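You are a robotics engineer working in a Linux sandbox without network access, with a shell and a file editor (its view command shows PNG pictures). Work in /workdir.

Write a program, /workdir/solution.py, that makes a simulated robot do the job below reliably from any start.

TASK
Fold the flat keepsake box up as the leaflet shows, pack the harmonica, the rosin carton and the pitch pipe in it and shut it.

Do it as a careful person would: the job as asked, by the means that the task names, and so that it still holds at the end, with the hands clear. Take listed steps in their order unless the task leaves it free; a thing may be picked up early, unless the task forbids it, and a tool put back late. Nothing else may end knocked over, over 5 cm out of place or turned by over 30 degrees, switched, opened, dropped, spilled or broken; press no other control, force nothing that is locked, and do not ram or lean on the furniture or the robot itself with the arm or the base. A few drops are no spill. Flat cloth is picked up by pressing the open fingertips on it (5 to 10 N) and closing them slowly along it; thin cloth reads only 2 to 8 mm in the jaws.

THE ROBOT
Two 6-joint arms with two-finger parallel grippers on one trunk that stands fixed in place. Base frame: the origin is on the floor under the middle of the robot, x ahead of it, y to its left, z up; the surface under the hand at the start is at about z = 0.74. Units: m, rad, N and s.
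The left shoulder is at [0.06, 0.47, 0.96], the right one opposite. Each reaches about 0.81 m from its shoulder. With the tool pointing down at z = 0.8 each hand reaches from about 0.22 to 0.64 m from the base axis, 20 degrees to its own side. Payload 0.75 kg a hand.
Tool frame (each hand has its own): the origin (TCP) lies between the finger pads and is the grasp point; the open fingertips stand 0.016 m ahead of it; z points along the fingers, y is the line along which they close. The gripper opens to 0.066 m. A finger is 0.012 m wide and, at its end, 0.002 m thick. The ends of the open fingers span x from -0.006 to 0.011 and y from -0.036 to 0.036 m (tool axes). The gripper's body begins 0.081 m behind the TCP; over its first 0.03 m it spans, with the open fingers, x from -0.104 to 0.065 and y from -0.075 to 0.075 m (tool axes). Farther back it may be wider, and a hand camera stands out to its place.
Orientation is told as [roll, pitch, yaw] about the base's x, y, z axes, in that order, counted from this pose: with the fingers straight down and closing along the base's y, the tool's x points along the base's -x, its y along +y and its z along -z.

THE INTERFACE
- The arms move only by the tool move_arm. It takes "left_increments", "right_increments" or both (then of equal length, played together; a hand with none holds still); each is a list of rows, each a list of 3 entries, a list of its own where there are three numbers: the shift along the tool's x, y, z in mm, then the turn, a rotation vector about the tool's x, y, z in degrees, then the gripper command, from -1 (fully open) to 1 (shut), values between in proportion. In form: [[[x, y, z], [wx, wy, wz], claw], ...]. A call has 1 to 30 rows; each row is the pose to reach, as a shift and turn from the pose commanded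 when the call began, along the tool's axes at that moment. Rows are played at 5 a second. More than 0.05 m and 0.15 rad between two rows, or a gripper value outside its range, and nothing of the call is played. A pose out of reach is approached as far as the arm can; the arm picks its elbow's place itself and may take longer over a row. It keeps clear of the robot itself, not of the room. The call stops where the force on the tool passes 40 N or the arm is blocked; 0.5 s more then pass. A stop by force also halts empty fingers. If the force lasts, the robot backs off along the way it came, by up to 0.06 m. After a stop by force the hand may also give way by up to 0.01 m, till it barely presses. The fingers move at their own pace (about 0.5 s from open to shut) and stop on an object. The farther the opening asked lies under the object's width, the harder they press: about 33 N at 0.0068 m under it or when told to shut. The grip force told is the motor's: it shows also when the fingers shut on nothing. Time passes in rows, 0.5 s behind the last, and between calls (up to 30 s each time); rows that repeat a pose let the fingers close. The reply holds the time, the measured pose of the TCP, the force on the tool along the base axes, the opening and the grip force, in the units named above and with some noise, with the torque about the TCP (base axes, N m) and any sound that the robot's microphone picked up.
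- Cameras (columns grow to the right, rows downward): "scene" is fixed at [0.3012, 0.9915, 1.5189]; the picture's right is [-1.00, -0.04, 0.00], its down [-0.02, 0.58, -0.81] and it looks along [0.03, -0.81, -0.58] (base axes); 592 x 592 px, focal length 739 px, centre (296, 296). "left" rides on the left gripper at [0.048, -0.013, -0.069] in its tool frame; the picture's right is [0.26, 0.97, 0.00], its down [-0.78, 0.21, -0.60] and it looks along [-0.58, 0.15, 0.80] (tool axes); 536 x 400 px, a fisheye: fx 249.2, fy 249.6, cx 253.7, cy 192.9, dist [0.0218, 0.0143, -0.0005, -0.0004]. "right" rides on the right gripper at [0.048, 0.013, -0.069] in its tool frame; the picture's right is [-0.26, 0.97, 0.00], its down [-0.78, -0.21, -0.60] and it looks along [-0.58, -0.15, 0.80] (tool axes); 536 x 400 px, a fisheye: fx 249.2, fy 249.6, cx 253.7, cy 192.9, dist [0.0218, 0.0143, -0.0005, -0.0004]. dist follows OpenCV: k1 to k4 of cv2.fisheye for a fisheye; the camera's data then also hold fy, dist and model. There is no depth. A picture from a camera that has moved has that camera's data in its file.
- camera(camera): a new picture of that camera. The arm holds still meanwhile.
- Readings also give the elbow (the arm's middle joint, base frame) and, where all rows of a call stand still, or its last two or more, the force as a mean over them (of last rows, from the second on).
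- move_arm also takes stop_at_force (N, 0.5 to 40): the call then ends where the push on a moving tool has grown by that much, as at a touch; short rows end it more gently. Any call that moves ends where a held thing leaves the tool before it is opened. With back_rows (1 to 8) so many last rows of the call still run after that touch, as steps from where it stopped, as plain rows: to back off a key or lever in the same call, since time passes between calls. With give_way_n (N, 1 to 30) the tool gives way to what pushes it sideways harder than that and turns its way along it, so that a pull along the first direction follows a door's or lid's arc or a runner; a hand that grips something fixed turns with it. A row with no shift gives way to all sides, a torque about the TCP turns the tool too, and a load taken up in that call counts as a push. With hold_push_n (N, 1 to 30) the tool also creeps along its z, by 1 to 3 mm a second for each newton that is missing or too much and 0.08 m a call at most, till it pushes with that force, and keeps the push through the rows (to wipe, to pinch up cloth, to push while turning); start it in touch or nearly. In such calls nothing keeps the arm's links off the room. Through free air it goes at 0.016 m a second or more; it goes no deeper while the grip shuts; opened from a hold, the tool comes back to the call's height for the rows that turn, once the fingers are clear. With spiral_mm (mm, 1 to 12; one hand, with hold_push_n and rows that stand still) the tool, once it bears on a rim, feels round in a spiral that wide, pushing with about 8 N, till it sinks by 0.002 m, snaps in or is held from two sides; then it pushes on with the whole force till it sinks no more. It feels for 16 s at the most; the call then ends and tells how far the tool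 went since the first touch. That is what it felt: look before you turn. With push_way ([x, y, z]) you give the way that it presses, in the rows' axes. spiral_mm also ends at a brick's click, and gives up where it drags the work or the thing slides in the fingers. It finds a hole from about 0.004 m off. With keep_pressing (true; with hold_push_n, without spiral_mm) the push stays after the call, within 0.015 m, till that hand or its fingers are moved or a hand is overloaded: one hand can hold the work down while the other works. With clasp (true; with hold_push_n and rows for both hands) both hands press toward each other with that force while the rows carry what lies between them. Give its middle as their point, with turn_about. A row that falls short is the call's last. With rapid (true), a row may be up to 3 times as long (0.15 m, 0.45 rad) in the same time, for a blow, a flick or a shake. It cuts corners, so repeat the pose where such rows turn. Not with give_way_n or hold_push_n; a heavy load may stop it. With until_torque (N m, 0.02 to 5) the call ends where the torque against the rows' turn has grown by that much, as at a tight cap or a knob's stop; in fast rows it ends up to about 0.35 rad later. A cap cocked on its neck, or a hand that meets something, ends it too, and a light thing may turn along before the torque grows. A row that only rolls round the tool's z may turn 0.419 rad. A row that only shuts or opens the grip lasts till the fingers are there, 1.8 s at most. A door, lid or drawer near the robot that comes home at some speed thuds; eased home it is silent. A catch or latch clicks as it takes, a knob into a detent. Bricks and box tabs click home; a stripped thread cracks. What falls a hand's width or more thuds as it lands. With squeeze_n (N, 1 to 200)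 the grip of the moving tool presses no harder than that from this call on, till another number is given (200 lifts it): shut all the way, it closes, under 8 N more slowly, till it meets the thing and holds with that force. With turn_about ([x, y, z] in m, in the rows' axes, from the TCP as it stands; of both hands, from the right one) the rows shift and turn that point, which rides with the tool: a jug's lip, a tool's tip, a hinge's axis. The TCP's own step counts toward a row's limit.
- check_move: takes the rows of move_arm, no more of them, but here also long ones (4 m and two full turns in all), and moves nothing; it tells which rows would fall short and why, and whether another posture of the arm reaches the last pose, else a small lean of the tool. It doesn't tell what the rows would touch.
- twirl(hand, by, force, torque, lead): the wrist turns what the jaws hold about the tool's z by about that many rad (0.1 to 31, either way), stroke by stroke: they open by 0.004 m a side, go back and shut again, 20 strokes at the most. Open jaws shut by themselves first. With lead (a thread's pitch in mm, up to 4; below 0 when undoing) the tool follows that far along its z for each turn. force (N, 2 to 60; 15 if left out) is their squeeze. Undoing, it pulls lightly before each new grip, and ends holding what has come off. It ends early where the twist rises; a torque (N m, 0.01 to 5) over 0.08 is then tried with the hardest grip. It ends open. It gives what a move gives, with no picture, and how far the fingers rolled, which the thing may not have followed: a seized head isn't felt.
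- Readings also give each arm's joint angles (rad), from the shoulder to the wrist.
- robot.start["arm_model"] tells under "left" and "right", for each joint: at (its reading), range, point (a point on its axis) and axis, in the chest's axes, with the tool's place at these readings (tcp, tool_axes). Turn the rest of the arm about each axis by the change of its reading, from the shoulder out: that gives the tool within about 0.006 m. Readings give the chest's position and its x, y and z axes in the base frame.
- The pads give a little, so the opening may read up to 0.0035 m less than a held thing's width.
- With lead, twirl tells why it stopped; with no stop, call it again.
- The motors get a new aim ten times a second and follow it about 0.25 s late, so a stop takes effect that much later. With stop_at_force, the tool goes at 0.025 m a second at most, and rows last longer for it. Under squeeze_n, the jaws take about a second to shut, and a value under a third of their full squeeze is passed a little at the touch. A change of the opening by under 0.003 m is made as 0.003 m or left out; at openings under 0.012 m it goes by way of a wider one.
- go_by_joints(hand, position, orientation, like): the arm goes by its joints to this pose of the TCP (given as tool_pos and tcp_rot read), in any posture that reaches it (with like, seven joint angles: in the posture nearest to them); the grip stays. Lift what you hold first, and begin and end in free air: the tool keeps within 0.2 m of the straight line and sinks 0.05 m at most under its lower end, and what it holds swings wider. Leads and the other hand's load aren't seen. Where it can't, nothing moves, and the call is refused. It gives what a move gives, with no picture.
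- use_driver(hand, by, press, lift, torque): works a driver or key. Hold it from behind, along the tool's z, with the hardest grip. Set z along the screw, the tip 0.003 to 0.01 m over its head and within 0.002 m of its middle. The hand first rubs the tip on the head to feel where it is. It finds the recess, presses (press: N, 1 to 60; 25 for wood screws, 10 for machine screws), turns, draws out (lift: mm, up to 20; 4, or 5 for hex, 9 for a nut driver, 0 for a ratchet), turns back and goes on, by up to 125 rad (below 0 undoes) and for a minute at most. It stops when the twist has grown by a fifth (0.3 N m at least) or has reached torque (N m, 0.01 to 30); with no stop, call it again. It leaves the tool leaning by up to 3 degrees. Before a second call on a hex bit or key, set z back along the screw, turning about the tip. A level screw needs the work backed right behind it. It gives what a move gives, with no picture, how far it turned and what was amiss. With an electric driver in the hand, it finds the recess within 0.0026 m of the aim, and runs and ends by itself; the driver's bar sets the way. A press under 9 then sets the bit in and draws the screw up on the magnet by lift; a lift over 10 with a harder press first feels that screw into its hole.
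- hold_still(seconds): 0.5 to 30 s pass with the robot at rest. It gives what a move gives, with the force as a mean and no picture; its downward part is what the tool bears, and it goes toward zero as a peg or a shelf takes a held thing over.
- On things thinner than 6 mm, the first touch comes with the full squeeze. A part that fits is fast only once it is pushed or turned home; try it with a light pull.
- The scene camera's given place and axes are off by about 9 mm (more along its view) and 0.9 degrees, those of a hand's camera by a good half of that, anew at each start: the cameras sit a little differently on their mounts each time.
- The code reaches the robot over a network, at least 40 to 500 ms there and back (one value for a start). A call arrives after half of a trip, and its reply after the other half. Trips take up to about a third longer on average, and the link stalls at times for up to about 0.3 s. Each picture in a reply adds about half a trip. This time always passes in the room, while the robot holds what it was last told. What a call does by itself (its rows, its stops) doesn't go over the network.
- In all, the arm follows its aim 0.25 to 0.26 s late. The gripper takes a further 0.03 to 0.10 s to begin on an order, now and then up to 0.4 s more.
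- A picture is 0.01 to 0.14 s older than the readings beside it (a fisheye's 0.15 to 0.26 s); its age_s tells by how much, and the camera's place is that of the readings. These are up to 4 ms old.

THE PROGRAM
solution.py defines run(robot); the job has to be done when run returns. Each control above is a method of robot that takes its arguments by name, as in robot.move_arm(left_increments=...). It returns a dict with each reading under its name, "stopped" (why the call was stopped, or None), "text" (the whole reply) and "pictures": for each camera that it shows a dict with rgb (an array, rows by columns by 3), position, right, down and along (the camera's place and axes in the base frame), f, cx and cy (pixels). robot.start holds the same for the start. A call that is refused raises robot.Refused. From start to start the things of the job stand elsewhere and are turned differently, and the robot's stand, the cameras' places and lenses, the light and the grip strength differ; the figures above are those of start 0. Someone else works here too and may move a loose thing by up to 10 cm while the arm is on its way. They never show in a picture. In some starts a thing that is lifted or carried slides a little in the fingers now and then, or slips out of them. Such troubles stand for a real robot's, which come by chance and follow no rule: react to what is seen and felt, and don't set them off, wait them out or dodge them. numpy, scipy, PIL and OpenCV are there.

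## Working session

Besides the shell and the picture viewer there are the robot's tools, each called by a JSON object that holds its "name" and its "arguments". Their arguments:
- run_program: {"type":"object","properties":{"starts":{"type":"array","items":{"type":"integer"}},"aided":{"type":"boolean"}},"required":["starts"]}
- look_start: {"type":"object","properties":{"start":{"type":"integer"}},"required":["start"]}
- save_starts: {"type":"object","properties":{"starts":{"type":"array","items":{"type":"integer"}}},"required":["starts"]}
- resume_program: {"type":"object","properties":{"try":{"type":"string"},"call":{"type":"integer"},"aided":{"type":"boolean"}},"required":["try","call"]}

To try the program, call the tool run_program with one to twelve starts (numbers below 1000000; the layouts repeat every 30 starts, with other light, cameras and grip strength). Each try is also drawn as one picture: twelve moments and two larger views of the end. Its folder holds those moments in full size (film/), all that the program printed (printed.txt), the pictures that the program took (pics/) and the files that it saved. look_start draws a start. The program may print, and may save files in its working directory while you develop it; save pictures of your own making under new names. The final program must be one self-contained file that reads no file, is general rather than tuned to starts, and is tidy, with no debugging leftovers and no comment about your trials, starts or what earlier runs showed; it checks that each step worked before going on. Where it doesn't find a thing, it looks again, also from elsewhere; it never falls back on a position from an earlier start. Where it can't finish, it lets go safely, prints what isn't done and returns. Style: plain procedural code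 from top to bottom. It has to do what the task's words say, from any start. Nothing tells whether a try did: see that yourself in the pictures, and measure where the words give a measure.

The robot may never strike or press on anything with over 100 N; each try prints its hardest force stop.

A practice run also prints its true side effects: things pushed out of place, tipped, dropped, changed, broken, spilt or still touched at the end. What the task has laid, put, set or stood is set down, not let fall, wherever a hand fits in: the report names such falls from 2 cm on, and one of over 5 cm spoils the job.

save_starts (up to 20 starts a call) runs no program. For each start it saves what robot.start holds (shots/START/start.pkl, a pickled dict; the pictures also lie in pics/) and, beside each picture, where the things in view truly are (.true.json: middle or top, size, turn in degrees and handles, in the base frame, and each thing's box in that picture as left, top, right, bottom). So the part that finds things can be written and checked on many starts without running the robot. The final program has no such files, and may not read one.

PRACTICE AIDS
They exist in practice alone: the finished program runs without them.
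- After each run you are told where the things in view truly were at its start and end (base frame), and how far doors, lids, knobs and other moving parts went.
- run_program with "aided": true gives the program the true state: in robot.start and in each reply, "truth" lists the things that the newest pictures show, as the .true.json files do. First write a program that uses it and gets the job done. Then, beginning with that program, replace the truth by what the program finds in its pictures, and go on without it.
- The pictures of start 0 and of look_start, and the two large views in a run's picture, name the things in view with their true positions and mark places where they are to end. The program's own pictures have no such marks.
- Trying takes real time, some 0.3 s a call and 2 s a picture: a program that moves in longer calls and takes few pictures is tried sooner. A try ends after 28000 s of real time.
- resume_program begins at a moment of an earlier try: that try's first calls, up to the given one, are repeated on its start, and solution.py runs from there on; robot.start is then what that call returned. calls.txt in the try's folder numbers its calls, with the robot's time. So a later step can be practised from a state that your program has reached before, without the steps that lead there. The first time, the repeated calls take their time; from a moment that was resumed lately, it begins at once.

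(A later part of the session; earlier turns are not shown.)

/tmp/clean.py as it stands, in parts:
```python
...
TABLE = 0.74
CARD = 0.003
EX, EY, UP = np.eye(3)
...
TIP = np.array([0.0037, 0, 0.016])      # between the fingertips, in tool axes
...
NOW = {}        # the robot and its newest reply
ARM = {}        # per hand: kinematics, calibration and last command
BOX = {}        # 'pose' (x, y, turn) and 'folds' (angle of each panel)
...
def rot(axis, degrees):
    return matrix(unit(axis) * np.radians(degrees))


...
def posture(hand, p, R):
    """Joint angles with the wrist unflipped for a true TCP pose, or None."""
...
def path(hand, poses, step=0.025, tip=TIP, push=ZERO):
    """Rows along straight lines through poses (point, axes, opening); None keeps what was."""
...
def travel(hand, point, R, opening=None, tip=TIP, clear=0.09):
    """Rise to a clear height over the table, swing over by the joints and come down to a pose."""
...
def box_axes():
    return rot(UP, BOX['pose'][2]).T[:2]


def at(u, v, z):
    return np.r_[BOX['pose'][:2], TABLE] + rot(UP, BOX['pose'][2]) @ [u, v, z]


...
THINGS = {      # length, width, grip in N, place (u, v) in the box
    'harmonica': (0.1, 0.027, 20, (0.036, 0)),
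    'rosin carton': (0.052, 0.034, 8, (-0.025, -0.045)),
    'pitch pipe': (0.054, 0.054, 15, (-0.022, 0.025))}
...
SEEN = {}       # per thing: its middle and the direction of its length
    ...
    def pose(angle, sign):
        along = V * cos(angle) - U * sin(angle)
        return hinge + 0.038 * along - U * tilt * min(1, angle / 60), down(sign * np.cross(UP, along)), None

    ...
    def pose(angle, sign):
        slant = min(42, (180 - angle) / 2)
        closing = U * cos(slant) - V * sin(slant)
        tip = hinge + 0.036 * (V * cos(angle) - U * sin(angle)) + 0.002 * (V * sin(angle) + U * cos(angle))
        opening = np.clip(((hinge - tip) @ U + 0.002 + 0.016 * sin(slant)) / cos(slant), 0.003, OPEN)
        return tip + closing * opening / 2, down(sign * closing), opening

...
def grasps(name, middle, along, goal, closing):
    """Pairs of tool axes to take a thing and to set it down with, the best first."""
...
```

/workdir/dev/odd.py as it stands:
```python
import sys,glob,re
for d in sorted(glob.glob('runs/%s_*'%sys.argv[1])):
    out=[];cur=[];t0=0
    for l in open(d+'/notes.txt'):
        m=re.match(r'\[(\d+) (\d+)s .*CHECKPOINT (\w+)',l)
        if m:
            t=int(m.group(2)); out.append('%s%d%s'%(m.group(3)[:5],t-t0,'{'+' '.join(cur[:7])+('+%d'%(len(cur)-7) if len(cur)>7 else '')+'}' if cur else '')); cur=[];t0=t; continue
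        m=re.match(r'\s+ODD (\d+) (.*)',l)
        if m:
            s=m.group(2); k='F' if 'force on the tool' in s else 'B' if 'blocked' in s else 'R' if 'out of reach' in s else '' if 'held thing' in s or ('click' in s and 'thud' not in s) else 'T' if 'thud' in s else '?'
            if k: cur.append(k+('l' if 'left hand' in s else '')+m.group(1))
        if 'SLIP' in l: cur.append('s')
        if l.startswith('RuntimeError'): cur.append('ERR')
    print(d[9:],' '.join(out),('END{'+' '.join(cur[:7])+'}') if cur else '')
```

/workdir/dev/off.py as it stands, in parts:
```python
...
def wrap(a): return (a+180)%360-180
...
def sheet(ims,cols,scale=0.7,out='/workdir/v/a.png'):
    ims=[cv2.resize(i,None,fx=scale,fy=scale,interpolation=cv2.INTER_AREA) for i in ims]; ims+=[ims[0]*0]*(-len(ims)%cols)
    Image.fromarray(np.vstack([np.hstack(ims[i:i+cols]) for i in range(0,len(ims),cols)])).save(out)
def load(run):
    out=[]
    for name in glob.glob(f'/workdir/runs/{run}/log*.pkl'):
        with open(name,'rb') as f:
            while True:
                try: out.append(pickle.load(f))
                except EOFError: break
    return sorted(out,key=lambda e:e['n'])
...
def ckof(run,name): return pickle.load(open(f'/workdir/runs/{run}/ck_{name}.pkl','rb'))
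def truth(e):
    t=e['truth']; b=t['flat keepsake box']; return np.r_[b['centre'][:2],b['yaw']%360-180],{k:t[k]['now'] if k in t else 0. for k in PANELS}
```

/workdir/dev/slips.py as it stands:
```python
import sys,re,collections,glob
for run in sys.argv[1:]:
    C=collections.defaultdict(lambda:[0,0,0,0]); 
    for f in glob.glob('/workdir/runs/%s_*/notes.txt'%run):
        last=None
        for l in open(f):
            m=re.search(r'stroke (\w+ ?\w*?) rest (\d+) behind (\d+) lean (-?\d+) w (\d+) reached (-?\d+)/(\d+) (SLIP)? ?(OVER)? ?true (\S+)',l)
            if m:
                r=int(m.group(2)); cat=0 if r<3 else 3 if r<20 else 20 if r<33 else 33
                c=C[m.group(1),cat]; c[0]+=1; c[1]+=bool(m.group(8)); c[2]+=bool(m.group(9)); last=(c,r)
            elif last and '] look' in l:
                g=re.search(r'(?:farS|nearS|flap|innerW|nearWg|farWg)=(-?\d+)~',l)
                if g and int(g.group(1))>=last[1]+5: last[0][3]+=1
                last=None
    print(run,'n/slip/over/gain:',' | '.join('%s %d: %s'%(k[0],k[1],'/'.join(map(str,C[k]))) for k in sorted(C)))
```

```bash
cd /workdir; for r in runs/081_*; do echo $r; grep -E "   tucked|   away|   home" $r/notes.txt | head -3 | cut -c1-150; done; ls runs/081_start72 runs/081_start72/film; ls runs/081_start72/pics | tail -8; cat dev/off.py | head -60
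```

```text
runs/081_start32
[1348 2805s 3000s]    tucked back wall=91 lid=72 flap=111 far wing=88 near wing=87 [ 0.352 -0.047 15.   ]
[1350 2808s 3006s]    away back wall=91 lid=80 flap=96 far wing=88 near wing=88 [ 0.353 -0.048 14.   ]
[1352 2811s 3011s]    home back wall=91 lid=89 flap=91 far wing=88 near wing=88 [ 0.353 -0.048 14.   ] [ 0.352 -0.001  0.795] [3.6 4.4 5.8]
runs/081_start44
[1238 2352s 2596s]    tucked back wall=90 lid=72 flap=111 far wing=87 near wing=87 [ 0.363 -0.039 14.   ]
[1240 2355s 2602s]    away back wall=90 lid=80 flap=96 far wing=88 near wing=88 [ 0.365 -0.043 14.   ]
[1242 2359s 2606s]    home back wall=90 lid=90 flap=90 far wing=88 near wing=88 [ 0.365 -0.043 14.   ] [ 0.356 -0.     0.794] [ 1.4 -0.4  5.1]
runs/081_start48
[1273 2244s 2493s]    tucked back wall=91 lid=72 flap=110 far wing=88 near wing=87 [ 0.363 -0.038 11.   ]
[1275 2247s 2498s]    away back wall=91 lid=79 flap=96 far wing=88 near wing=88 [ 0.363 -0.041 11.   ]
[1277 2250s 2503s]    home back wall=91 lid=90 flap=91 far wing=88 near wing=88 [ 0.363 -0.041 11.   ] [0.351 0.005 0.794] [-1.6 -3.8  5.8]
runs/081_start57
[1127 2164s 2462s]    tucked back wall=90 lid=70 flap=110 far wing=87 near wing=87 [ 0.369 -0.043 13.   ]
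[1129 2167s 2469s]    away back wall=90 lid=80 flap=96 far wing=88 near wing=88 [ 0.371 -0.047 12.   ]
[1131 2170s 2474s]    home back wall=90 lid=90 flap=91 far wing=88 near wing=88 [ 0.371 -0.047 13.   ] [0.355 0.001 0.795] [-0.3 -1.4  4. ]
runs/081_start61
[1205 2304s 2488s]    tucked back wall=91 lid=70 flap=112 far wing=87 near wing=87 [ 0.367 -0.043 13.   ]
[1207 2308s 2495s]    away back wall=91 lid=78 flap=96 far wing=88 near wing=88 [ 0.369 -0.044 13.   ]
[1209 2311s 2500s]    home back wall=91 lid=90 flap=91 far wing=88 near wing=88 [ 0.369 -0.045 13.   ] [0.351 0.004 0.793] [-3.5 -3.8  3.8]
runs/081_start63
[1144 2140s 2409s]    tucked back wall=91 lid=71 flap=114 far wing=87 near wing=87 [ 0.355 -0.041 16.   ]
[1146 2143s 2415s]    away back wall=91 lid=79 flap=96 far wing=88 near wing=88 [ 0.357 -0.043 16.   ]
[1148 2146s 2420s]    home back wall=91 lid=90 flap=90 far wing=88 near wing=88 [ 0.356 -0.044 16.   ] [ 0.344 -0.004  0.794] [0.7 0.9 4.3]
runs/081_start64
[1096 1919s 2250s]    tucked back wall=91 lid=70 flap=110 far wing=88 near wing=88 [ 0.362 -0.039 13.   ]
[1098 1922s 2256s]    away back wall=91 lid=79 flap=96 far wing=88 near wing=88 [ 0.364 -0.043 13.   ]
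[1100 1925s 2261s]    home back wall=91 lid=90 flap=90 far wing=88 near wing=88 [ 0.364 -0.043 13.   ] [0.359 0.    0.794] [-4.6 -6.8  4.3]
runs/081_start72
[1428 2581s 2752s]    tucked back wall=91 lid=71 flap=108 far wing=87 near wing=88 [ 0.369 -0.041 13.   ]
[1430 2584s 2757s]    away back wall=91 lid=78 flap=96 far wing=88 near wing=88 [ 0.371 -0.043 12.   ]
[1432 2587s 2762s]    home back wall=91 lid=79 flap=97 far wing=88 near wing=88 [ 0.375 -0.036 13.   ] [0.363 0.007 0.819] [ -7.9 -11.2  25. ]
runs/081_start76
[1198 2323s 2521s]    tucked back wall=91 lid=71 flap=109 far wing=87 near wing=87 [ 0.359 -0.044 14.   ]
[1200 2326s 2527s]    away back wall=91 lid=79 flap=96 far wing=88 near wing=88 [ 0.36  -0.046 13.   ]
[1202 2329s 2532s]    home back wall=91 lid=89 flap=91 far wing=88 near wing=88 [ 0.36  -0.046 14.   ] [0.35  0.001 0.795] [3.6 4.4 5.4]
runs/081_start79
[1178 2166s 2366s]    tucked back wall=91 lid=72 flap=108 far wing=87 near wing=88 [ 0.361 -0.042 12.   ]
[1180 2169s 2372s]    away back wall=90 lid=81 flap=95 far wing=88 near wing=88 [ 0.362 -0.044 11.   ]
[1182 2172s 2379s]    home back wall=91 lid=90 flap=90 far wing=88 near wing=88 [ 0.362 -0.044 11.   ] [0.355 0.003 0.794] [-3.  -5.9  4.8]
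runs/081_start80
[1259 2469s 2733s]    tucked back wall=90 lid=71 flap=109 far wing=87 near wing=87 [ 0.359 -0.043 14.   ]
[1261 2472s 2739s]    away back wall=90 lid=79 flap=96 far wing=88 near wing=88 [ 0.36  -0.045 14.   ]
[1263 2475s 2744s]    home back wall=90 lid=90 flap=91 far wing=88 near wing=88 [ 0.359 -0.045 14.   ] [ 0.345 -0.005  0.795] [-4.1 -7.5  4.3]
runs/081_start85
[1343 2543s 2776s]    tucked back wall=91 lid=71 flap=106 far wing=87 near wing=87 [ 0.354 -0.041 15.   ]
[1345 2546s 2780s]    away back wall=91 lid=80 flap=96 far wing=88 near wing=88 [ 0.355 -0.043 15.   ]
[1347 2549s 2785s]    home back wall=91 lid=90 flap=91 far wing=88 near wing=88 [ 0.354 -0.044 15.   ] [ 0.346 -0.001  0.795] [-1.8 -4.5  4. ]
runs/081_start72:
calls.txt
ck_calibrate.pkl
ck_ears.pkl
ck_far.pkl
ck_flap.pkl
ck_front.pkl
ck_fwing.pkl
ck_near.pkl
ck_nwing.pkl
ck_pack.pkl
ck_room.pkl
ck_stand.pkl
film
film.png
log_calibrate.pkl
log_ears.pkl
log_far.pkl
log_flap.pkl
log_front.pkl
log_fwing.pkl
log_near.pkl
log_nwing.pkl
log_pack.pkl
log_room.pkl
log_shut.pkl
log_stand.pkl
notes.txt
pics
printed.txt
solution.py

runs/081_start72/film:
00_0s.png
01_74s.png
02_171s.png
03_266s.png
04_516s.png
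05_788s.png
06_1082s.png
07_1479s.png
08_2022s.png
09_2365s.png
10_2767s.png
11_3134s.png
957_right.json
957_right.png
960_right.json
960_right.png
981_right.json
981_right.png
984_right.json
984_right.png
import sys,pickle,json,glob,time,os
import numpy as np, cv2
from PIL import Image
np.set_printoptions(suppress=True,precision=2,linewidth=200)
src=''.join(open(f).read() for f in sorted(glob.glob('/workdir/src/[1-9]*.py')))
exec(compile(src,'main','exec'),globals())
class Rob:
    def __init__(s,st): s.start=st
def shot(i):
    st=pickle.load(open(f'/workdir/shots/{i}/start.pkl','rb')); tr={t['name'].replace('flat keepsake box ',''):t for c in ('scene','left','right') for t in json.load(open(f'/workdir/shots/{i}/pics/000_{c}.true.json'))['things']}
    set_up(Rob(st)); return st,tr
def wrap(a): return (a+180)%360-180
def draw(fit,label=''):
    v=fit['view']; im=np.clip(v['rgb'],0,255).astype(np.uint8).copy(); im[ARM[v['hand']]['free']==0]//=2; e=fit['edges']
    P=project(v,placed(fit['pose'],fit['folds'],e['flat'],e['panel']))
    for p,g in zip(P,e['found']): cv2.circle(im,(int(round(p[0])),int(round(p[1]))),1,(0,255,255) if g else (255,0,0),-1)
    im=im[::-1,::-1].copy(); cv2.putText(im,label,(5,15),0,0.55,(0,255,0),2); return im
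def sheet(ims,cols,scale=0.7,out='/workdir/v/a.png'):
    ims=[cv2.resize(i,None,fx=scale,fy=scale,interpolation=cv2.INTER_AREA) for i in ims]; ims+=[ims[0]*0]*(-len(ims)%cols)
    Image.fromarray(np.vstack([np.hstack(ims[i:i+cols]) for i in range(0,len(ims),cols)])).save(out)
def load(run):
    out=[]
    for name in glob.glob(f'/workdir/runs/{run}/log*.pkl'):
        with open(name,'rb') as f:
            while True:
                try: out.append(pickle.load(f))
                except EOFError: break
    return sorted(out,key=lambda e:e['n'])
def viewof(e,cal=None,margin=4):
    h=e['hand']; ARM[h]=dict(e['arm']); NOW['reply']=e['reply']; BOX.clear(); BOX.update(e['box'])
    if cal: ARM[h].update({k:cal[h][k] for k in ('offsets','base','mount','yellows')})
    v=make_view(h,dict(e['picture'],rgb=cv2.imdecode(e['picture']['rgb'],1))); mask_fingers(v,margin); return v
def ckof(run,name): return pickle.load(open(f'/workdir/runs/{run}/ck_{name}.pkl','rb'))
def truth(e):
    t=e['truth']; b=t['flat keepsake box']; return np.r_[b['centre'][:2],b['yaw']%360-180],{k:t[k]['now'] if k in t else 0. for k in PANELS}
```

```bash
cd /workdir; cat > /tmp/a.py <<'EOF'
exec(open('/workdir/dev/off.py').read())
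L=[]
with open('/workdir/runs/081_start72/log_shut.pkl','rb') as f:
    while True:
        try: L.append(pickle.load(f))
        except EOFError: break
for e in L[:12]:
    t=e['truth']; pose,f=truth(e)
    s=''
    for n in ('harmonica','rosin carton','pitch pipe'):
        k=[x for x in t if n in x][0]; c=np.array(t[k]['centre']); uv=rot(UP,-pose[2])@(c-np.r_[pose[:2],TABLE])
        s+=' %s %s %.0f'%(n[:4],np.round(uv*1000),wrap(t[k]['yaw']-pose[2]))
    print(e['n'],s,round(f['lid']))
ims=[cv2.imdecode(e['picture']['rgb'],1)[::-1,::-1].copy() for e in (L[4],L[5],L[7],L[8],L[9],L[10])]
sheet(ims,3,1.0)
EOF
python3 /tmp/a.py
```

```text
1352  harm [-30. -10.  12.] 77 rosi [-72. -55.  12.] -90 pitc [-63.  26.  11.] -24 22
1355  harm [-30. -10.  12.] 77 rosi [-72. -55.  12.] -90 pitc [-63.  26.  11.] -24 22
1358  harm [-30. -10.  12.] 77 rosi [-72. -55.  12.] -90 pitc [-63.  26.  11.] -24 22
1361  harm [-30. -10.  12.] 77 rosi [-72. -55.  12.] -90 pitc [-63.  26.  11.] -24 22
1364  harm [-30. -10.  12.] 77 rosi [-72. -55.  12.] -90 pitc [-63.  26.  11.] -24 22
1367  harm [-30. -10.  12.] 77 rosi [-72. -55.  12.] -90 pitc [-63.  26.  11.] -24 22
1383  harm [-30. -10.  12.] 76 rosi [-73. -54.  12.] -90 pitc [-63.  27.  11.] -25 22
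1418  harm [-30. -10.  12.] 75 rosi [-73. -54.  12.] -90 pitc [-63.  28.  11.] -25 67
1421  harm [-30. -10.  12.] 75 rosi [-73. -54.  12.] -90 pitc [-63.  28.  11.] -25 67
1439  harm [-30. -11.  12.] 75 rosi [-73. -54.  12.] -90 pitc [-64.  27.  11.] -25 78
1443  harm [-30. -11.  12.] 75 rosi [-73. -54.  12.] -90 pitc [-64.  27.  11.] -25 78
1462  harm [-30. -12.  12.] 76 rosi [-72. -53.  12.] -90 pitc [-63.  27.  11.] -25 78
```

View /workdir/v/a.png

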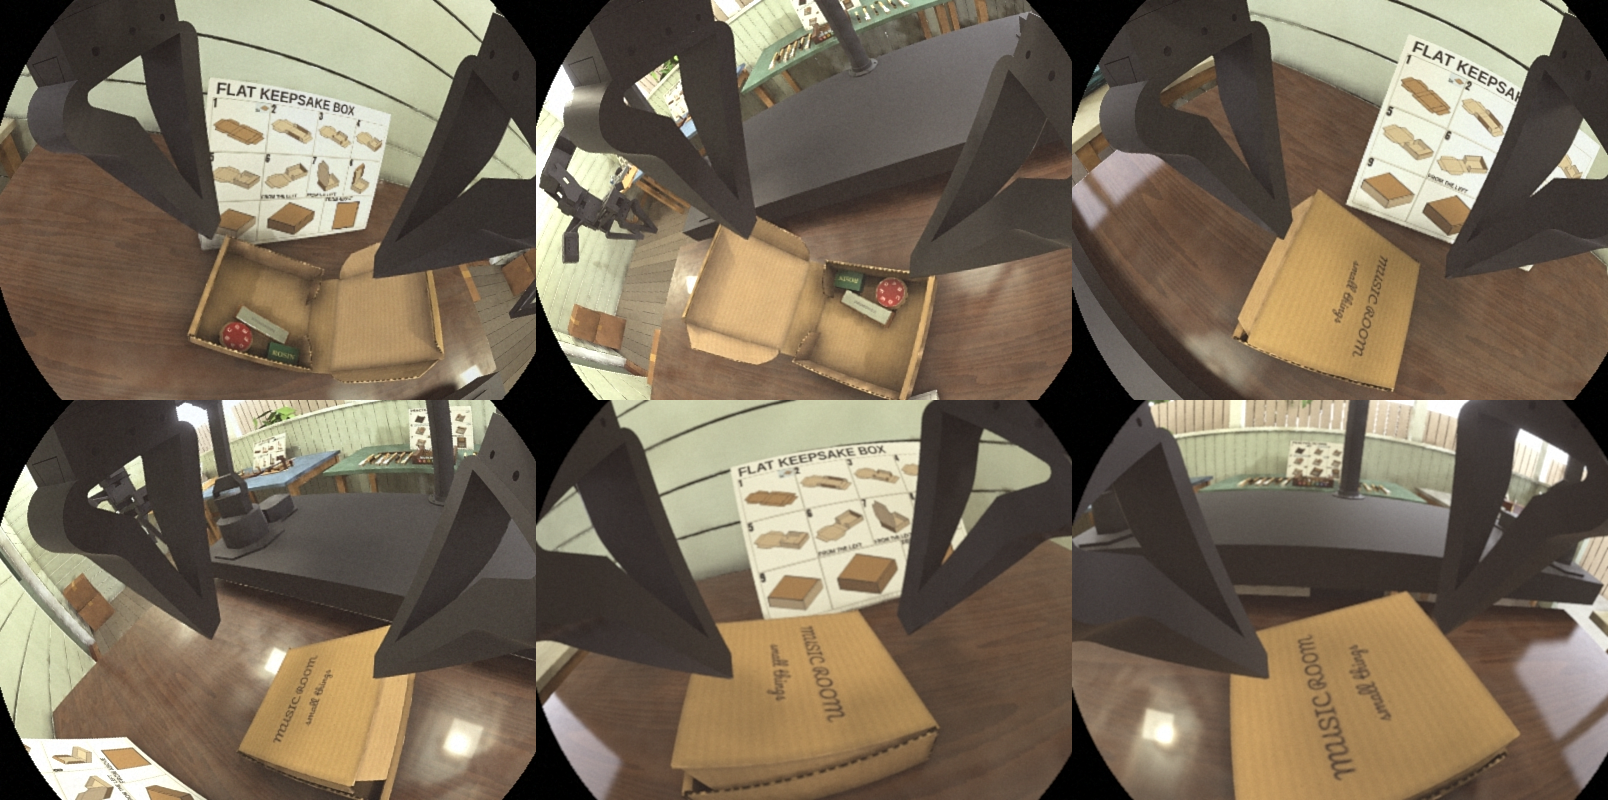

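```bash
cd /workdir; python3 dev/slips.py 081 | cut -c1-200 | head -50; python3 dev/odd.py 081 | cut -c1-170 | grep -v "enter_wings\|together" | head -90
```

```text
081 n/slip/over/gain: far side 0: 14/11/1/10 | far side 3: 9/1/0/9 | far side 20: 10/0/0/10 | far side 33: 23/0/5/23 | far wing 0: 16/14/1/10 | far wing 3: 10/1/2/10 | far wing 20: 5/0/0/5 | far wing 
start32 calib144 room70 far407{s F185 F287 F319} near304{F357 F385 F447} ears228 front306{s s} flap223{s} nwing149{s F889 s} fwing225{s F981} stand209 pack301 shut276 
start44 calib130 room33 far322{s F218} near337{F317 s F410 F440 F470} ears215 front189 flap200{s F723} nwing126{F798 F823 s} fwing163{s} stand190 pack224 shut258 
start48 calib117 room38 far371{s} near219{F353} ears205 front169 flap157{s s} nwing246{s F782 F842} fwing195{s} stand176 pack260 shut125 
start57 calib128 room64 far295{s F216} near234{F315} ears207 front185 flap167{s} nwing100 fwing171{s} stand193 pack193 shut262 
start61 calib131 room34 far360{s} near302{F397 F429} ears211 front183 flap172{F692} nwing259{s s s F835} fwing167{s} stand200 pack188 shut133 
start63 calib128 room32 far333{s} near244{F326 s} ears214 front193{Fl589} flap200{F663} nwing145{s} fwing162{s} stand184 pack172 shut168 
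start64 calib111 room35 far270{s} near217{s} ears200 front184{Fl567} flap188{s} nwing118{F733 s} fwing151{s} stand176 pack183 shut119 
start72 calib118 room32 far509{F184 s s F330 F358} near228{F434 s} ears207 front223{s} flap225{s s} nwing222{s s F951 F994} fwing193{s s F1113} stand192 pack181 END{ERR E
start76 calib130 room39 far293{s} near293{s F391} ears213 front259{F538 s} flap177{s} nwing93{s} fwing161{s} stand193 pack254 shut253 
start79 calib122 room38 far331{s} near284{F324 F358 F454} ears210 front173 flap202{s} nwing135{s F817} fwing165{s F914} stand184 pack229 shut127 
start80 calib136 room34 far296{s F254} near304{F296 s F390 F423} ears218 front192 flap210{s} nwing226{s F777 F803 F864} fwing217{s} stand201 pack201 shut270 
start85 calib130 room33 far313 near291{s F406 F437} ears211 front229{F552 s} flap202{s} nwing312{F794 s F900 F901 F902 F903 F948} fwing203{s s F1036 s} stand195 pack199 s
```

```bash
cd /workdir; for r in runs/081_*; do echo $r $(cat $r/printed.txt | tr '\n' '|' | cut -c1-150); grep -E "MOVE" $r/notes.txt | grep -v "enter_wings\|tuck_flap" | awk '{gsub(/\[|\]/," "); if ($3*$3+$4*$4>400 || $6*$6>64) print}' | cut -c1-120; done; grep -h "ODD" runs/081_*/notes.txt | sed -E 's/[0-9]+(\.[0-9]+)?/N/g' | cut -c1-110 | sort | uniq -c | sort -rn | head -12
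```

```text
runs/081_start32 DONE back wall=91 lid=90 flap=91 far wing=88 near wing=88 [ 0.353 -0.048 14. ]|
runs/081_start44 DONE back wall=90 lid=90 flap=90 far wing=88 near wing=88 [ 0.365 -0.043 14. ]|
runs/081_start48 DONE back wall=91 lid=90 flap=90 far wing=88 near wing=88 [ 0.363 -0.041 11. ]|
runs/081_start57 DONE back wall=91 lid=90 flap=91 far wing=88 near wing=88 [ 0.371 -0.047 13. ]|
runs/081_start61 DONE back wall=91 lid=90 flap=91 far wing=88 near wing=88 [ 0.369 -0.045 13. ]|
runs/081_start63 DONE back wall=91 lid=90 flap=90 far wing=88 near wing=88 [ 0.356 -0.044 16. ]|
   MOVE 1016  -19 -11   0  6 pack>carry>travel
runs/081_start64 DONE back wall=91 lid=90 flap=90 far wing=88 near wing=88 [ 0.364 -0.043 13. ]|
runs/081_start72 Trouble in shutting the lid: the lid does not stay shut.|Trouble in shutting the lid: the lid does not stay shut.|FAILED shut TooLong()|
runs/081_start76 DONE back wall=91 lid=89 flap=91 far wing=88 near wing=88 [ 0.36 -0.046 14. ]|
runs/081_start79 DONE back wall=91 lid=90 flap=90 far wing=88 near wing=88 [ 0.362 -0.044 11. ]|
runs/081_start80 DONE back wall=91 lid=90 flap=91 far wing=88 near wing=88 [ 0.359 -0.045 14. ]|
runs/081_start85 DONE back wall=91 lid=90 flap=91 far wing=88 near wing=88 [ 0.354 -0.044 15. ]|
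     63    ODD N ['stopped in row N (right hand): the held thing left the tool; the commanded pose is now the measured
     59    ODD N ['stopped in row N (right hand): the force on the tool passed its limit at N N (the readings are from
      5    ODD N ['heard: click, click'] [[-N, N, N], [N, N, N]] close_front>seat_tabs
      3    ODD N ['stopped in row N (left hand): the held thing left the tool; the commanded pose is now the measured 
      2    ODD N ['heard: click, click'] [[-N, N, N], [-N, N, N]] close_front>seat_tabs
      1    ODD N ['stopped in row N (left hand): the force on the tool passed its limit at N N (the readings are from 
      1    ODD N ['heard: click, click'] [[N, N, N], [-N, N, N]] close_front>seat_tabs
      1    ODD N ['heard: click, click'] [[N, -N, N], [-N, -N, N]] close_front>seat_tabs
      1    ODD N ['heard: click, click'] [[-N, N, N], [-N, -N, N]] close_front>seat_tabs
      1    ODD N ['heard: click, click'] [[-N, -N, N], [-N, -N, N]] close_front>seat_tabs
      1    ODD N ['heard: click, click', 'stopped in row N (left hand): the force on the tool passed its limit at N N 
```

```bash
cd /workdir; for r in runs/081_*; do echo $r; grep -E "^\[.*(wing w|carried|grip |drawn)" $r/notes.txt | cut -d']' -f2- | tr '\n' ';' | sed 's/carried/c/g; s/harmonica/H/g; s/rosin carton/R/g; s/pitch pipe/P/g' | cut -c1-330; echo; done; cat dev/ed.py
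```

```text
runs/081_start32
 grip R w 33.1; c R True w 33.1; wing w 7.2; grip H w 26.2; c H True w 26.2; grip R w 44.5; c R False w 44.5; grip R w 33.4; c R True w 33.4; grip P w 52.8; c P True w 52.8;

runs/081_start44
 wing w 3.2; grip H w 26.4; c H True w 26.4; grip R w 33.2; c R True w 33.4; grip P w 52.8; c P True w 52.8;

runs/081_start48
 wing w 8.8; grip H w 26.5; c H True w 26.5; grip R w 33.3; c R True w 33.3; grip P w 52.7; c P True w 52.7;

runs/081_start57
 grip H w 26.5; c H True w 26.5; wing w 6.1; grip H w 26.5; c H True w 26.5; grip R w 33.2; c R True w 33.2; grip P w 52.7; c P True w 52.7;

runs/081_start61
 wing w 7.0; grip H w 26.5; c H True w 26.5; grip R w 33.1; c R True w 33.1; grip P w 53.0; c P True w 53.0;

runs/081_start63
 wing w 6.8; grip H w 26.4; c H True w 26.4; grip R w 33.2; c R True w 33.2; grip P w 53.0; c P True w 53.0;

runs/081_start64
 wing w 6.3; grip H w 26.6; c H True w 26.6; grip R w 33.3; c R True w 33.3; grip P w 52.8; c P True w 52.8;

runs/081_start72
 wing w 7.6; grip H w 26.3; c H True w 26.3; grip R w 33.1; c R True w 33.1; grip P w 52.6; c P True w 52.6;

runs/081_start76
 wing w 7.0; grip H w 26.4; c H True w 26.4; grip R w 0.0; c R False w 0.0; grip R w 33.1; c R True w 33.1; grip P w 53.1; c P True w 53.1;

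runs/081_start79
 wing w 9.0; grip H w 26.4; c H True w 26.4; grip R w 33.2; c R True w 33.2; grip P w 52.7; c P True w 52.7;

runs/081_start80
 wing w 5.7; grip H w 26.5; c H True w 26.5; grip R w 33.3; c R True w 33.3; grip P w 53.1; c P True w 53.1;

runs/081_start85
 wing w 3.4; grip H w 26.4; c H True w 26.4; grip R w 33.2; c R True w 33.2; grip P w 53.0; c P True w 53.0;

import re
def sub(f,a,b):
    f='/workdir/src/'+f; s=open(f).read(); assert s.count(a)==1,(f,a,s.count(a)); open(f,'w').write(s.replace(a,b))
def func(f,name,new):
    f='/workdir/src/'+f; s=open(f).read(); i=s.index('def %s('%name); j=re.search(r'\n\n\n|\n*\Z',s[i:]).start()+i
    open(f,'w').write(s[:i]+new.strip('\n')+s[j:])
```

```bash
cd /workdir; sed -n '/CHECKPOINT stand/,/CHECKPOINT pack/p' runs/081_start63/notes.txt | cut -c1-170 | head -14; echo; sed -n '/CHECKPOINT stand/,/CHECKPOINT pack/p' runs/081_start32/notes.txt | cut -c1-150 | grep -A8 -B3 "w 44.5" | head -24; echo; sed -n '/CHECKPOINT stand/,/CHECKPOINT pack/p' runs/081_start76/notes.txt | cut -c1-150 | grep -A6 -B4 "grip rosin carton w 0.0"; grep -h "left hand): the force" runs/081_*/notes.txt | cut -c1-330
```

```text
[1005 1835s 2124s] CHECKPOINT stand
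[1008 1840s 2128s] hover harmonica 0.8013913 [0.552 0.126 0.74 ] [0.548, 0.129, 0.749]
[1011 1845s 2132s] closer harmonica 0.58325166 [0. 0. 0.]
[1015 1852s 2136s] grip harmonica w 26.4
   MOVE 1016 [-19 -11   0] 6 pack>carry>travel
   MOVE 1017 [-11 -10   0] 3 pack>carry>travel
   MOVE 1019 [11  5  0] 0 pack>carry>go
[1020 1867s 2154s] carried harmonica True w 26.4
   MOVE 1021 [7 4 0] 0 pack>carry>stay
[1026 1884s 2168s] hover harmonica 0.85808253 [ 0.401 -0.028  0.74 ] [0.401, -0.026, 0.752]
[1033 1901s 2180s] look 0.82 [ 0.354 -0.045 24.188] [-2.    -0.729  0.188] backW=28~2.7/31 lid=13~4.2/8 flap=83~1.5/86 farWg=58~1.4/61 nearWg=61~3.2/64
[1036 1909s 2185s] hover rosin carton 0.87285113 [0.331 0.147 0.74 ] [0.328, 0.147, 0.749]
[1039 1914s 2189s] closer rosin carton 0.8038544 [0. 0. 0.]
[1043 1922s 2194s] grip rosin carton w 33.2

[1174 2383s 2632s] look 0.85 [ 0.364 -0.037 16.768] [8.632 5.672 0.768] backW=37~2.7/35 lid=7~4.0/9 flap=83~1.4/85 farWg=60~1.4/62 nearWg=58~3.3/57
[1178 2396s 2640s] hover rosin carton 0.88590723 [0.322 0.373 0.74 ] [0.322, 0.37, 0.749]
[1181 2403s 2645s] closer rosin carton 0.8327816 [ 1. -3.  0.]
[1185 2415s 2651s] grip rosin carton w 44.5
[1185 2415s 2651s] carried rosin carton False w 44.5
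[1190 2426s 2657s] hover rosin carton 0.8881412 [0.322 0.373 0.74 ] [0.322, 0.37, 0.749]
[1196 2441s 2667s] look 0.89 [ 0.363 -0.037 16.762] [8.492 5.756 0.762] backW=37~2.6/35 lid=8~3.9/9 flap=83~1.4/85 farWg=60~1.4/62 nearWg=58~3.4/57
[1200 2453s 2674s] hover rosin carton 0.88866276 [0.323 0.373 0.74 ] [0.322, 0.37, 0.749]
[1203 2461s 2679s] closer rosin carton 0.8296542 [-1. -3.  0.]
[1207 2469s 2684s] grip rosin carton w 33.4
[1211 2480s 2695s] carried rosin carton True w 33.4
[1216 2490s 2702s] hover rosin carton 0.82617986 [ 0.35  -0.083  0.74 ] [0.34, -0.086, 0.752]
[1223 2509s 2714s] look 0.85 [ 0.364 -0.037 16.706] [8.627 5.81  0.706] backW=35~2.6/35 lid=11~3.9/9 flap=82~1.5/85 farWg=60~1.4/62 nearWg=58~3.4/57

[1009 1892s 2125s] hover harmonica 0.7911453 [ 0.404 -0.027  0.74 ] [0.4, -0.031, 0.752]
[1016 1911s 2137s] look 0.83 [ 0.365 -0.035 16.944] [ 1.937  4.088 -0.056] backW=33~2.6/35 lid=13~4.0/10 flap=85~1.6/88 farWg=58~1.5/60 nearWg=57~3.4/
[1019 1916s 2142s] hover rosin carton 0.88541806 [0.471 0.334 0.74 ] [0.47, 0.33, 0.749]
[1022 1921s 2146s] closer rosin carton 0.85298544 [-1. -1.  0.]
[1026 1930s 2151s] grip rosin carton w 0.0
[1026 1930s 2151s] carried rosin carton False w 0.0
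[1031 1939s 2157s] hover rosin carton 0.8754584 [0.483 0.397 0.74 ] [0.483, 0.393, 0.749]
[1034 1943s 2160s] hover rosin carton 0.8832454 [0.483 0.396 0.74 ] [0.483, 0.393, 0.749]
[1041 1962s 2173s] look 0.82 [ 0.365 -0.035 17.035] [1.798 4.174 0.035] backW=32~2.6/35 lid=14~4.1/10 flap=85~1.6/88 farWg=58~1.6/60 nearWg=58~3.4/56
[1044 1968s 2179s] hover rosin carton 0.8852445 [0.483 0.396 0.74 ] [0.483, 0.393, 0.749]
[1047 1973s 2183s] closer rosin carton 0.8544315 [-1. -1.  0.]
   ODD 589 ['stopped in row 4 (left hand): the force on the tool passed its limit at 40 N (the readings are from after the stop); the commanded pose is now the measured one'] [[3.8, -10.1, 6.0], [2.5, 0.9, 1.3]] close_front>roll_wall
   ODD 567 ['heard: click, click', 'stopped in row 4 (left hand): the force on the tool passed its limit at 40 N (the readings are from after the stop); the commanded pose is now the measured one'] [[-2.9, 13.4, 0.4], [-12.5, -10.4, 0.2]] close_front>seat_tabs
```

```bash
cd /workdir; sed -n '1012,1022p' runs/081_start63/calls.txt | cut -c1-260; ls runs/081_start63/film; grep -h "MOVE.*carry" runs/07*/notes.txt runs/08*/notes.txt | wc -l; grep "MOVE.*carry" runs/07*/notes.txt runs/08*/notes.txt | cut -c1-120 | head -20
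```

```text
1012 1847.0 s move_arm
1013 1848.2 s move_arm
1014 1849.5 s move_arm
1015 1852.2 s move_arm
1016 1859.0 s move_arm
1017 1863.1 s move_arm
1018 1864.2 s move_arm
1019 1866.0 s move_arm
1020 1867.5 s move_arm
1021 1869.0 s move_arm
1022 1871.8 s move_arm
00_0s.png
01_52s.png
02_127s.png
03_208s.png
04_318s.png
05_484s.png
06_742s.png
07_918s.png
08_1131s.png
09_1393s.png
10_1908s.png
11_2188s.png
9
runs/078_start36/notes.txt:   MOVE 1071 [-13  -9   0] 4 pack>carry>travel
runs/078_start36/notes.txt:   MOVE 1072 [-9 -6  0] 2 pack>carry>travel
runs/078_start36/notes.txt:   MOVE 1075 [ 5  4 -1] -2 pack>carry>go
runs/078_start53/notes.txt:   MOVE 1112 [-4 -7  1] 2 pack>carry>go
runs/078_start53/notes.txt:   MOVE 1114 [  1 -13   0] -2 pack>carry>travel
runs/081_start63/notes.txt:   MOVE 1016 [-19 -11   0] 6 pack>carry>travel
runs/081_start63/notes.txt:   MOVE 1017 [-11 -10   0] 3 pack>carry>travel
runs/081_start63/notes.txt:   MOVE 1019 [11  5  0] 0 pack>carry>go
runs/081_start63/notes.txt:   MOVE 1021 [7 4 0] 0 pack>carry>stay
```

```bash
cd /workdir; cat > dev/v15.py <<'EOF'
exec(open('/workdir/dev/off.py').read())
note=lambda *a:None
def study(run,name,k=0):
    L=[]
    with open(f'/workdir/runs/{run}/'+('log_pack.pkl' if os.path.exists(f'/workdir/runs/{run}/log_pack.pkl') else 'log.pkl'),'rb') as f:
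        while True:
            try: L.append(pickle.load(f))
            except EOFError: break
    a,b,c,t,n=ckof(run,'stand'); ARM.update(a); BOX.update(b); NOW.update(c); SEEN.update(c['seen'])
    th=[x for x in t if name in x][0]
    middle=np.r_[t[th]['centre'][:2],TABLE]; along=rot(UP,t[th]['yaw'])@EX
    goal=at(*THINGS[name][3],CARD); axes=grasps(name,middle,along,goal,box_axes()[0])
    arm=ARM['left']; p=middle+0.005*UP-axes[0]@TIP; q=posture('left',p,axes[0])
    arm.update(q=q-arm['offsets'],wanted=q-arm['offsets'],aim=(p,axes[0]),opening=0,carrying=True)
    got=[]
    globals()['play']=lambda moves,free=False,**o:(got.extend(moves['left']),True)[1]
    travel('left',goal+0.075*UP,axes[1],clear=0.08)
    l=THINGS[name][0]/2
    ends=[axes[0].T@(middle+s*l*along-p) for s in (1,-1)]
    print(run,'lean',np.round(np.degrees(np.arccos([-axes[0][2,2],-axes[1][2,2]]))),len(got))
    inb=lambda x:np.round(rot(UP,-BOX['pose'][2])@(x-at(0,0,0))*1000)
    for r in got[3::2]:
        print(inb(r[0]+r[1]@TIP),[inb(r[0]+r[1]@e) for e in ends],inb(r[0]+r[1]@[-0.104,0,-0.09]))
study('081_start63','harmonica')
EOF
python3 dev/v15.py
```

```text
081_start63 lean [16. 16.] 47
[225. 105.  80.] [array([177., 115.,  75.]), array([274.,  94.,  75.])] [ 96. 132. 152.]
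[217.  99.  80.] [array([167.,  98.,  76.]), array([267.,  99.,  74.])] [ 86. 103. 154.]
[209.  94.  80.] [array([160.,  82.,  78.]), array([258., 105.,  72.])] [ 82.  75. 159.]
[200.  89.  80.] [array([156.,  66.,  81.]), array([245., 110.,  70.])] [ 82.  48. 165.]
[192.  84.  80.] [array([153.,  52.,  84.]), array([230., 113.,  66.])] [ 88.  24. 172.]
[182.  79.  80.] [array([152.,  39.,  88.]), array([213., 115.,  63.])] [ 98.   3. 180.]
[173.  74.  80.] [array([153.,  29.,  91.]), array([194., 114.,  60.])] [112. -12. 188.]
[164.  69.  80.] [array([154.,  21.,  94.]), array([174., 112.,  57.])] [127. -22. 195.]
[154.  63.  80.] [array([156.,  16.,  97.]), array([154., 106.,  54.])] [143. -26. 201.]
[144.  58.  80.] [array([158.,  13.,  99.]), array([133.,  98.,  52.])] [160. -25. 206.]
[135.  53.  80.] [array([159.,  13., 100.]), array([114.,  88.,  51.])] [174. -18. 208.]
[125.  47.  80.] [array([158.,  15., 100.]), array([95., 75., 51.])] [186.  -6. 208.]
[116.  42.  80.] [array([156.,  19.,  99.]), array([79., 61., 52.])] [193.   9. 206.]
[106.  36.  80.] [array([152.,  24.,  97.]), array([64., 46., 54.])] [196.  27. 201.]
[97. 31. 80.] [array([145.,  30.,  94.]), array([53., 30., 57.])] [194.  47. 195.]
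[88. 26. 80.] [array([136.,  36.,  91.]), array([44., 14., 60.])] [185.  68. 188.]
[79. 21. 80.] [array([124.,  42.,  87.]), array([37., -1., 63.])] [171.  87. 180.]
[70. 16. 80.] [array([110.,  47.,  84.]), array([ 33., -15.,  67.])] [152. 104. 172.]
[62. 12. 80.] [array([93., 51., 81.]), array([ 32., -28.,  70.])] [127. 118. 165.]
[53.  7. 80.] [array([75., 52., 78.]), array([ 32., -38.,  72.])] [ 99. 128. 159.]
[45.  4. 80.] [array([56., 52., 76.]), array([ 34., -45.,  74.])] [ 68. 133. 154.]
[36.  0. 80.] [array([36., 50., 75.]), array([ 36., -50.,  75.])] [ 36. 133. 152.]
```

```bash
cd /workdir; grep -h "carried" runs/0[5-8]*/notes.txt | wc -l; grep "carried.*False" runs/0[5-8]*/notes.txt | cut -c1-120; grep "ODD.*left hand): the held.*\(carry\|travel\|go\b\)" runs/0[5-8]*/notes.txt | cut -c1-60,200-330; grep -l thud runs/0[5-8]*/notes.txt
```

```text
121
runs/075_start51/notes.txt:[1192 2133s 3533s] carried harmonica False w 0.0
runs/078_start56/notes.txt:[1188 2082s 4038s] carried pitch pipe False w 17.8
runs/078_start58/notes.txt:[1631 2983s 5607s] carried harmonica False w 0.0
runs/081_start32/notes.txt:[1185 2415s 2651s] carried rosin carton False w 44.5
runs/081_start76/notes.txt:[1026 1930s 2151s] carried rosin carton False w 0.0
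runs/078_start56/notes.txt:   ODD 1188 ['stopped in row 5 (l
runs/078_start58/notes.txt:   ODD 1631 ['stopped in row 6 (l
runs/075_start35/notes.txt
runs/075_start37/notes.txt
runs/078_start67/notes.txt
```

```bash
cd /workdir; grep -B5 -A12 "carried.*False" runs/078_start56/notes.txt | cut -c1-170; echo; grep -B3 -A8 "carried.*False" runs/078_start58/notes.txt | cut -c1-170; grep -h thud runs/075_start35/notes.txt runs/075_start37/notes.txt runs/078_start67/notes.txt | cut -c1-200
```

```text
[1177 2059s 4007s] look 0.67 [ 0.366 -0.035 17.037] [ 1.027  1.472 -0.963] backW=23~2.8/36 lid=22~4.3/9 flap=105~1.9/88 farWg=59~1.6/61 nearWg=55~3.3/65
[1180 2065s 4016s] hover pitch pipe 0.8039718 [0.37  0.264 0.74 ] [0.37, 0.265, 0.748]
[1183 2073s 4025s] closer pitch pipe 0.7643914 [-0.  1.  0.]
[1187 2080s 4033s] grip pitch pipe w 52.8
   ODD 1188 ['stopped in row 5 (left hand): the held thing left the tool; the commanded pose is now the measured one'] [[1.2, -0.8, 1.5], [-0.7, -0.2, -0.4]] carry>travel
[1188 2082s 4038s] carried pitch pipe False w 17.8
[1193 2090s 4050s] hover pitch pipe 0.8288481 [0.378 0.262 0.74 ] [0.377, 0.262, 0.748]
[1199 2102s 4067s]    guesses [(39915, np.float64(0.33), [21, 4, 58, 58]), (43612, np.float64(0.72), [24, 20, 59, 55])]
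[1199 2102s 4067s] look 0.72 [ 0.366 -0.035 17.074] [ 0.902  1.47  -0.926] backW=24~2.8/36 lid=20~4.3/9 flap=105~1.8/88 farWg=59~1.6/61 nearWg=55~3.3/65
[1202 2108s 4074s] hover pitch pipe 0.80189466 [0.378 0.262 0.74 ] [0.377, 0.262, 0.748]
[1205 2115s 4085s] closer pitch pipe 0.7626564 [0. 0. 0.]
[1209 2121s 4092s] grip pitch pipe w 53.0
[1213 2129s 4112s] carried pitch pipe True w 53.0
[1218 2139s 4123s] hover pitch pipe 0.8133276 [ 0.338 -0.016  0.74 ] [0.338, -0.016, 0.751]
[1224 2150s 4135s]    guesses [(33615, np.float64(0.3), [22, 1, 58, 58]), (37034, np.float64(0.67), [24, 20, 58, 55])]
[1224 2150s 4135s] look 0.67 [ 0.366 -0.035 17.03 ] [ 1.146  1.276 -0.97 ] backW=24~2.8/36 lid=20~4.2/9 flap=105~1.8/88 farWg=58~1.6/61 nearWg=55~3.3/65
[1224 2150s 4135s] CHECKPOINT pack
[1237 2177s 4183s]    push 68.118 back wall=36 lid=12 flap=88 far wing=61 near wing=65 [ 0.365 -0.036 18.   ]

[1626 2973s 5594s] closer harmonica 0.73158705 [0. 1. 0.]
[1630 2980s 5603s] grip harmonica w 26.5
   ODD 1631 ['stopped in row 6 (left hand): the held thing left the tool; the commanded pose is now the measured one'] [[-2.4, 0.4, -0.4], [0.2, -0.5, -0.8]] carry>travel
[1631 2983s 5607s] carried harmonica False w 0.0
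[1636 2991s 5618s] hover harmonica 0.85881186 [0.43  0.284 0.74 ] [0.437, 0.284, 0.749]
[1642 3004s 5635s]    guesses [(57865, np.float64(0.65), [26, -1, 59, 57]), (58169, np.float64(0.68), [16, 36, 59, 56])]
[1642 3004s 5635s] look 0.68 [ 0.363 -0.034 16.465] [-9.059 -0.299  0.465] backW=16~1.7/19 lid=36~2.9/10 flap=93~1.9/84 farWg=59~1.6/62 nearWg=56~3.7/62
[1645 3011s 5644s] hover harmonica 0.80355924 [0.43  0.283 0.74 ] [0.437, 0.284, 0.749]
[1649 3023s 5660s] closer harmonica 0.7641795 [0. 1. 0.]
[1653 3030s 5669s] grip harmonica w 26.5
[1657 3038s 5687s] carried harmonica True w 26.5
[1663 3055s 5709s] hover harmonica 0.83232 [ 0.399 -0.024  0.74 ] [0.406, -0.023, 0.752]
   ODD 536 ['the right upper arm leant on something, up to 4 N', 'heard: thud'] [[-0.2, 0.8, -0.9], [-11.5, -10.3, -8.2]]
   ODD 911 ['heard: thud'] [[7.8, -5.5, -0.2], [4.6, 0.9, 0.8]]
   ODD 1422 ['heard: thud, thud'] [[-0.3, -0.2, 0.8], [0.9, 1.9, 5.0]] point_camera>travel
```

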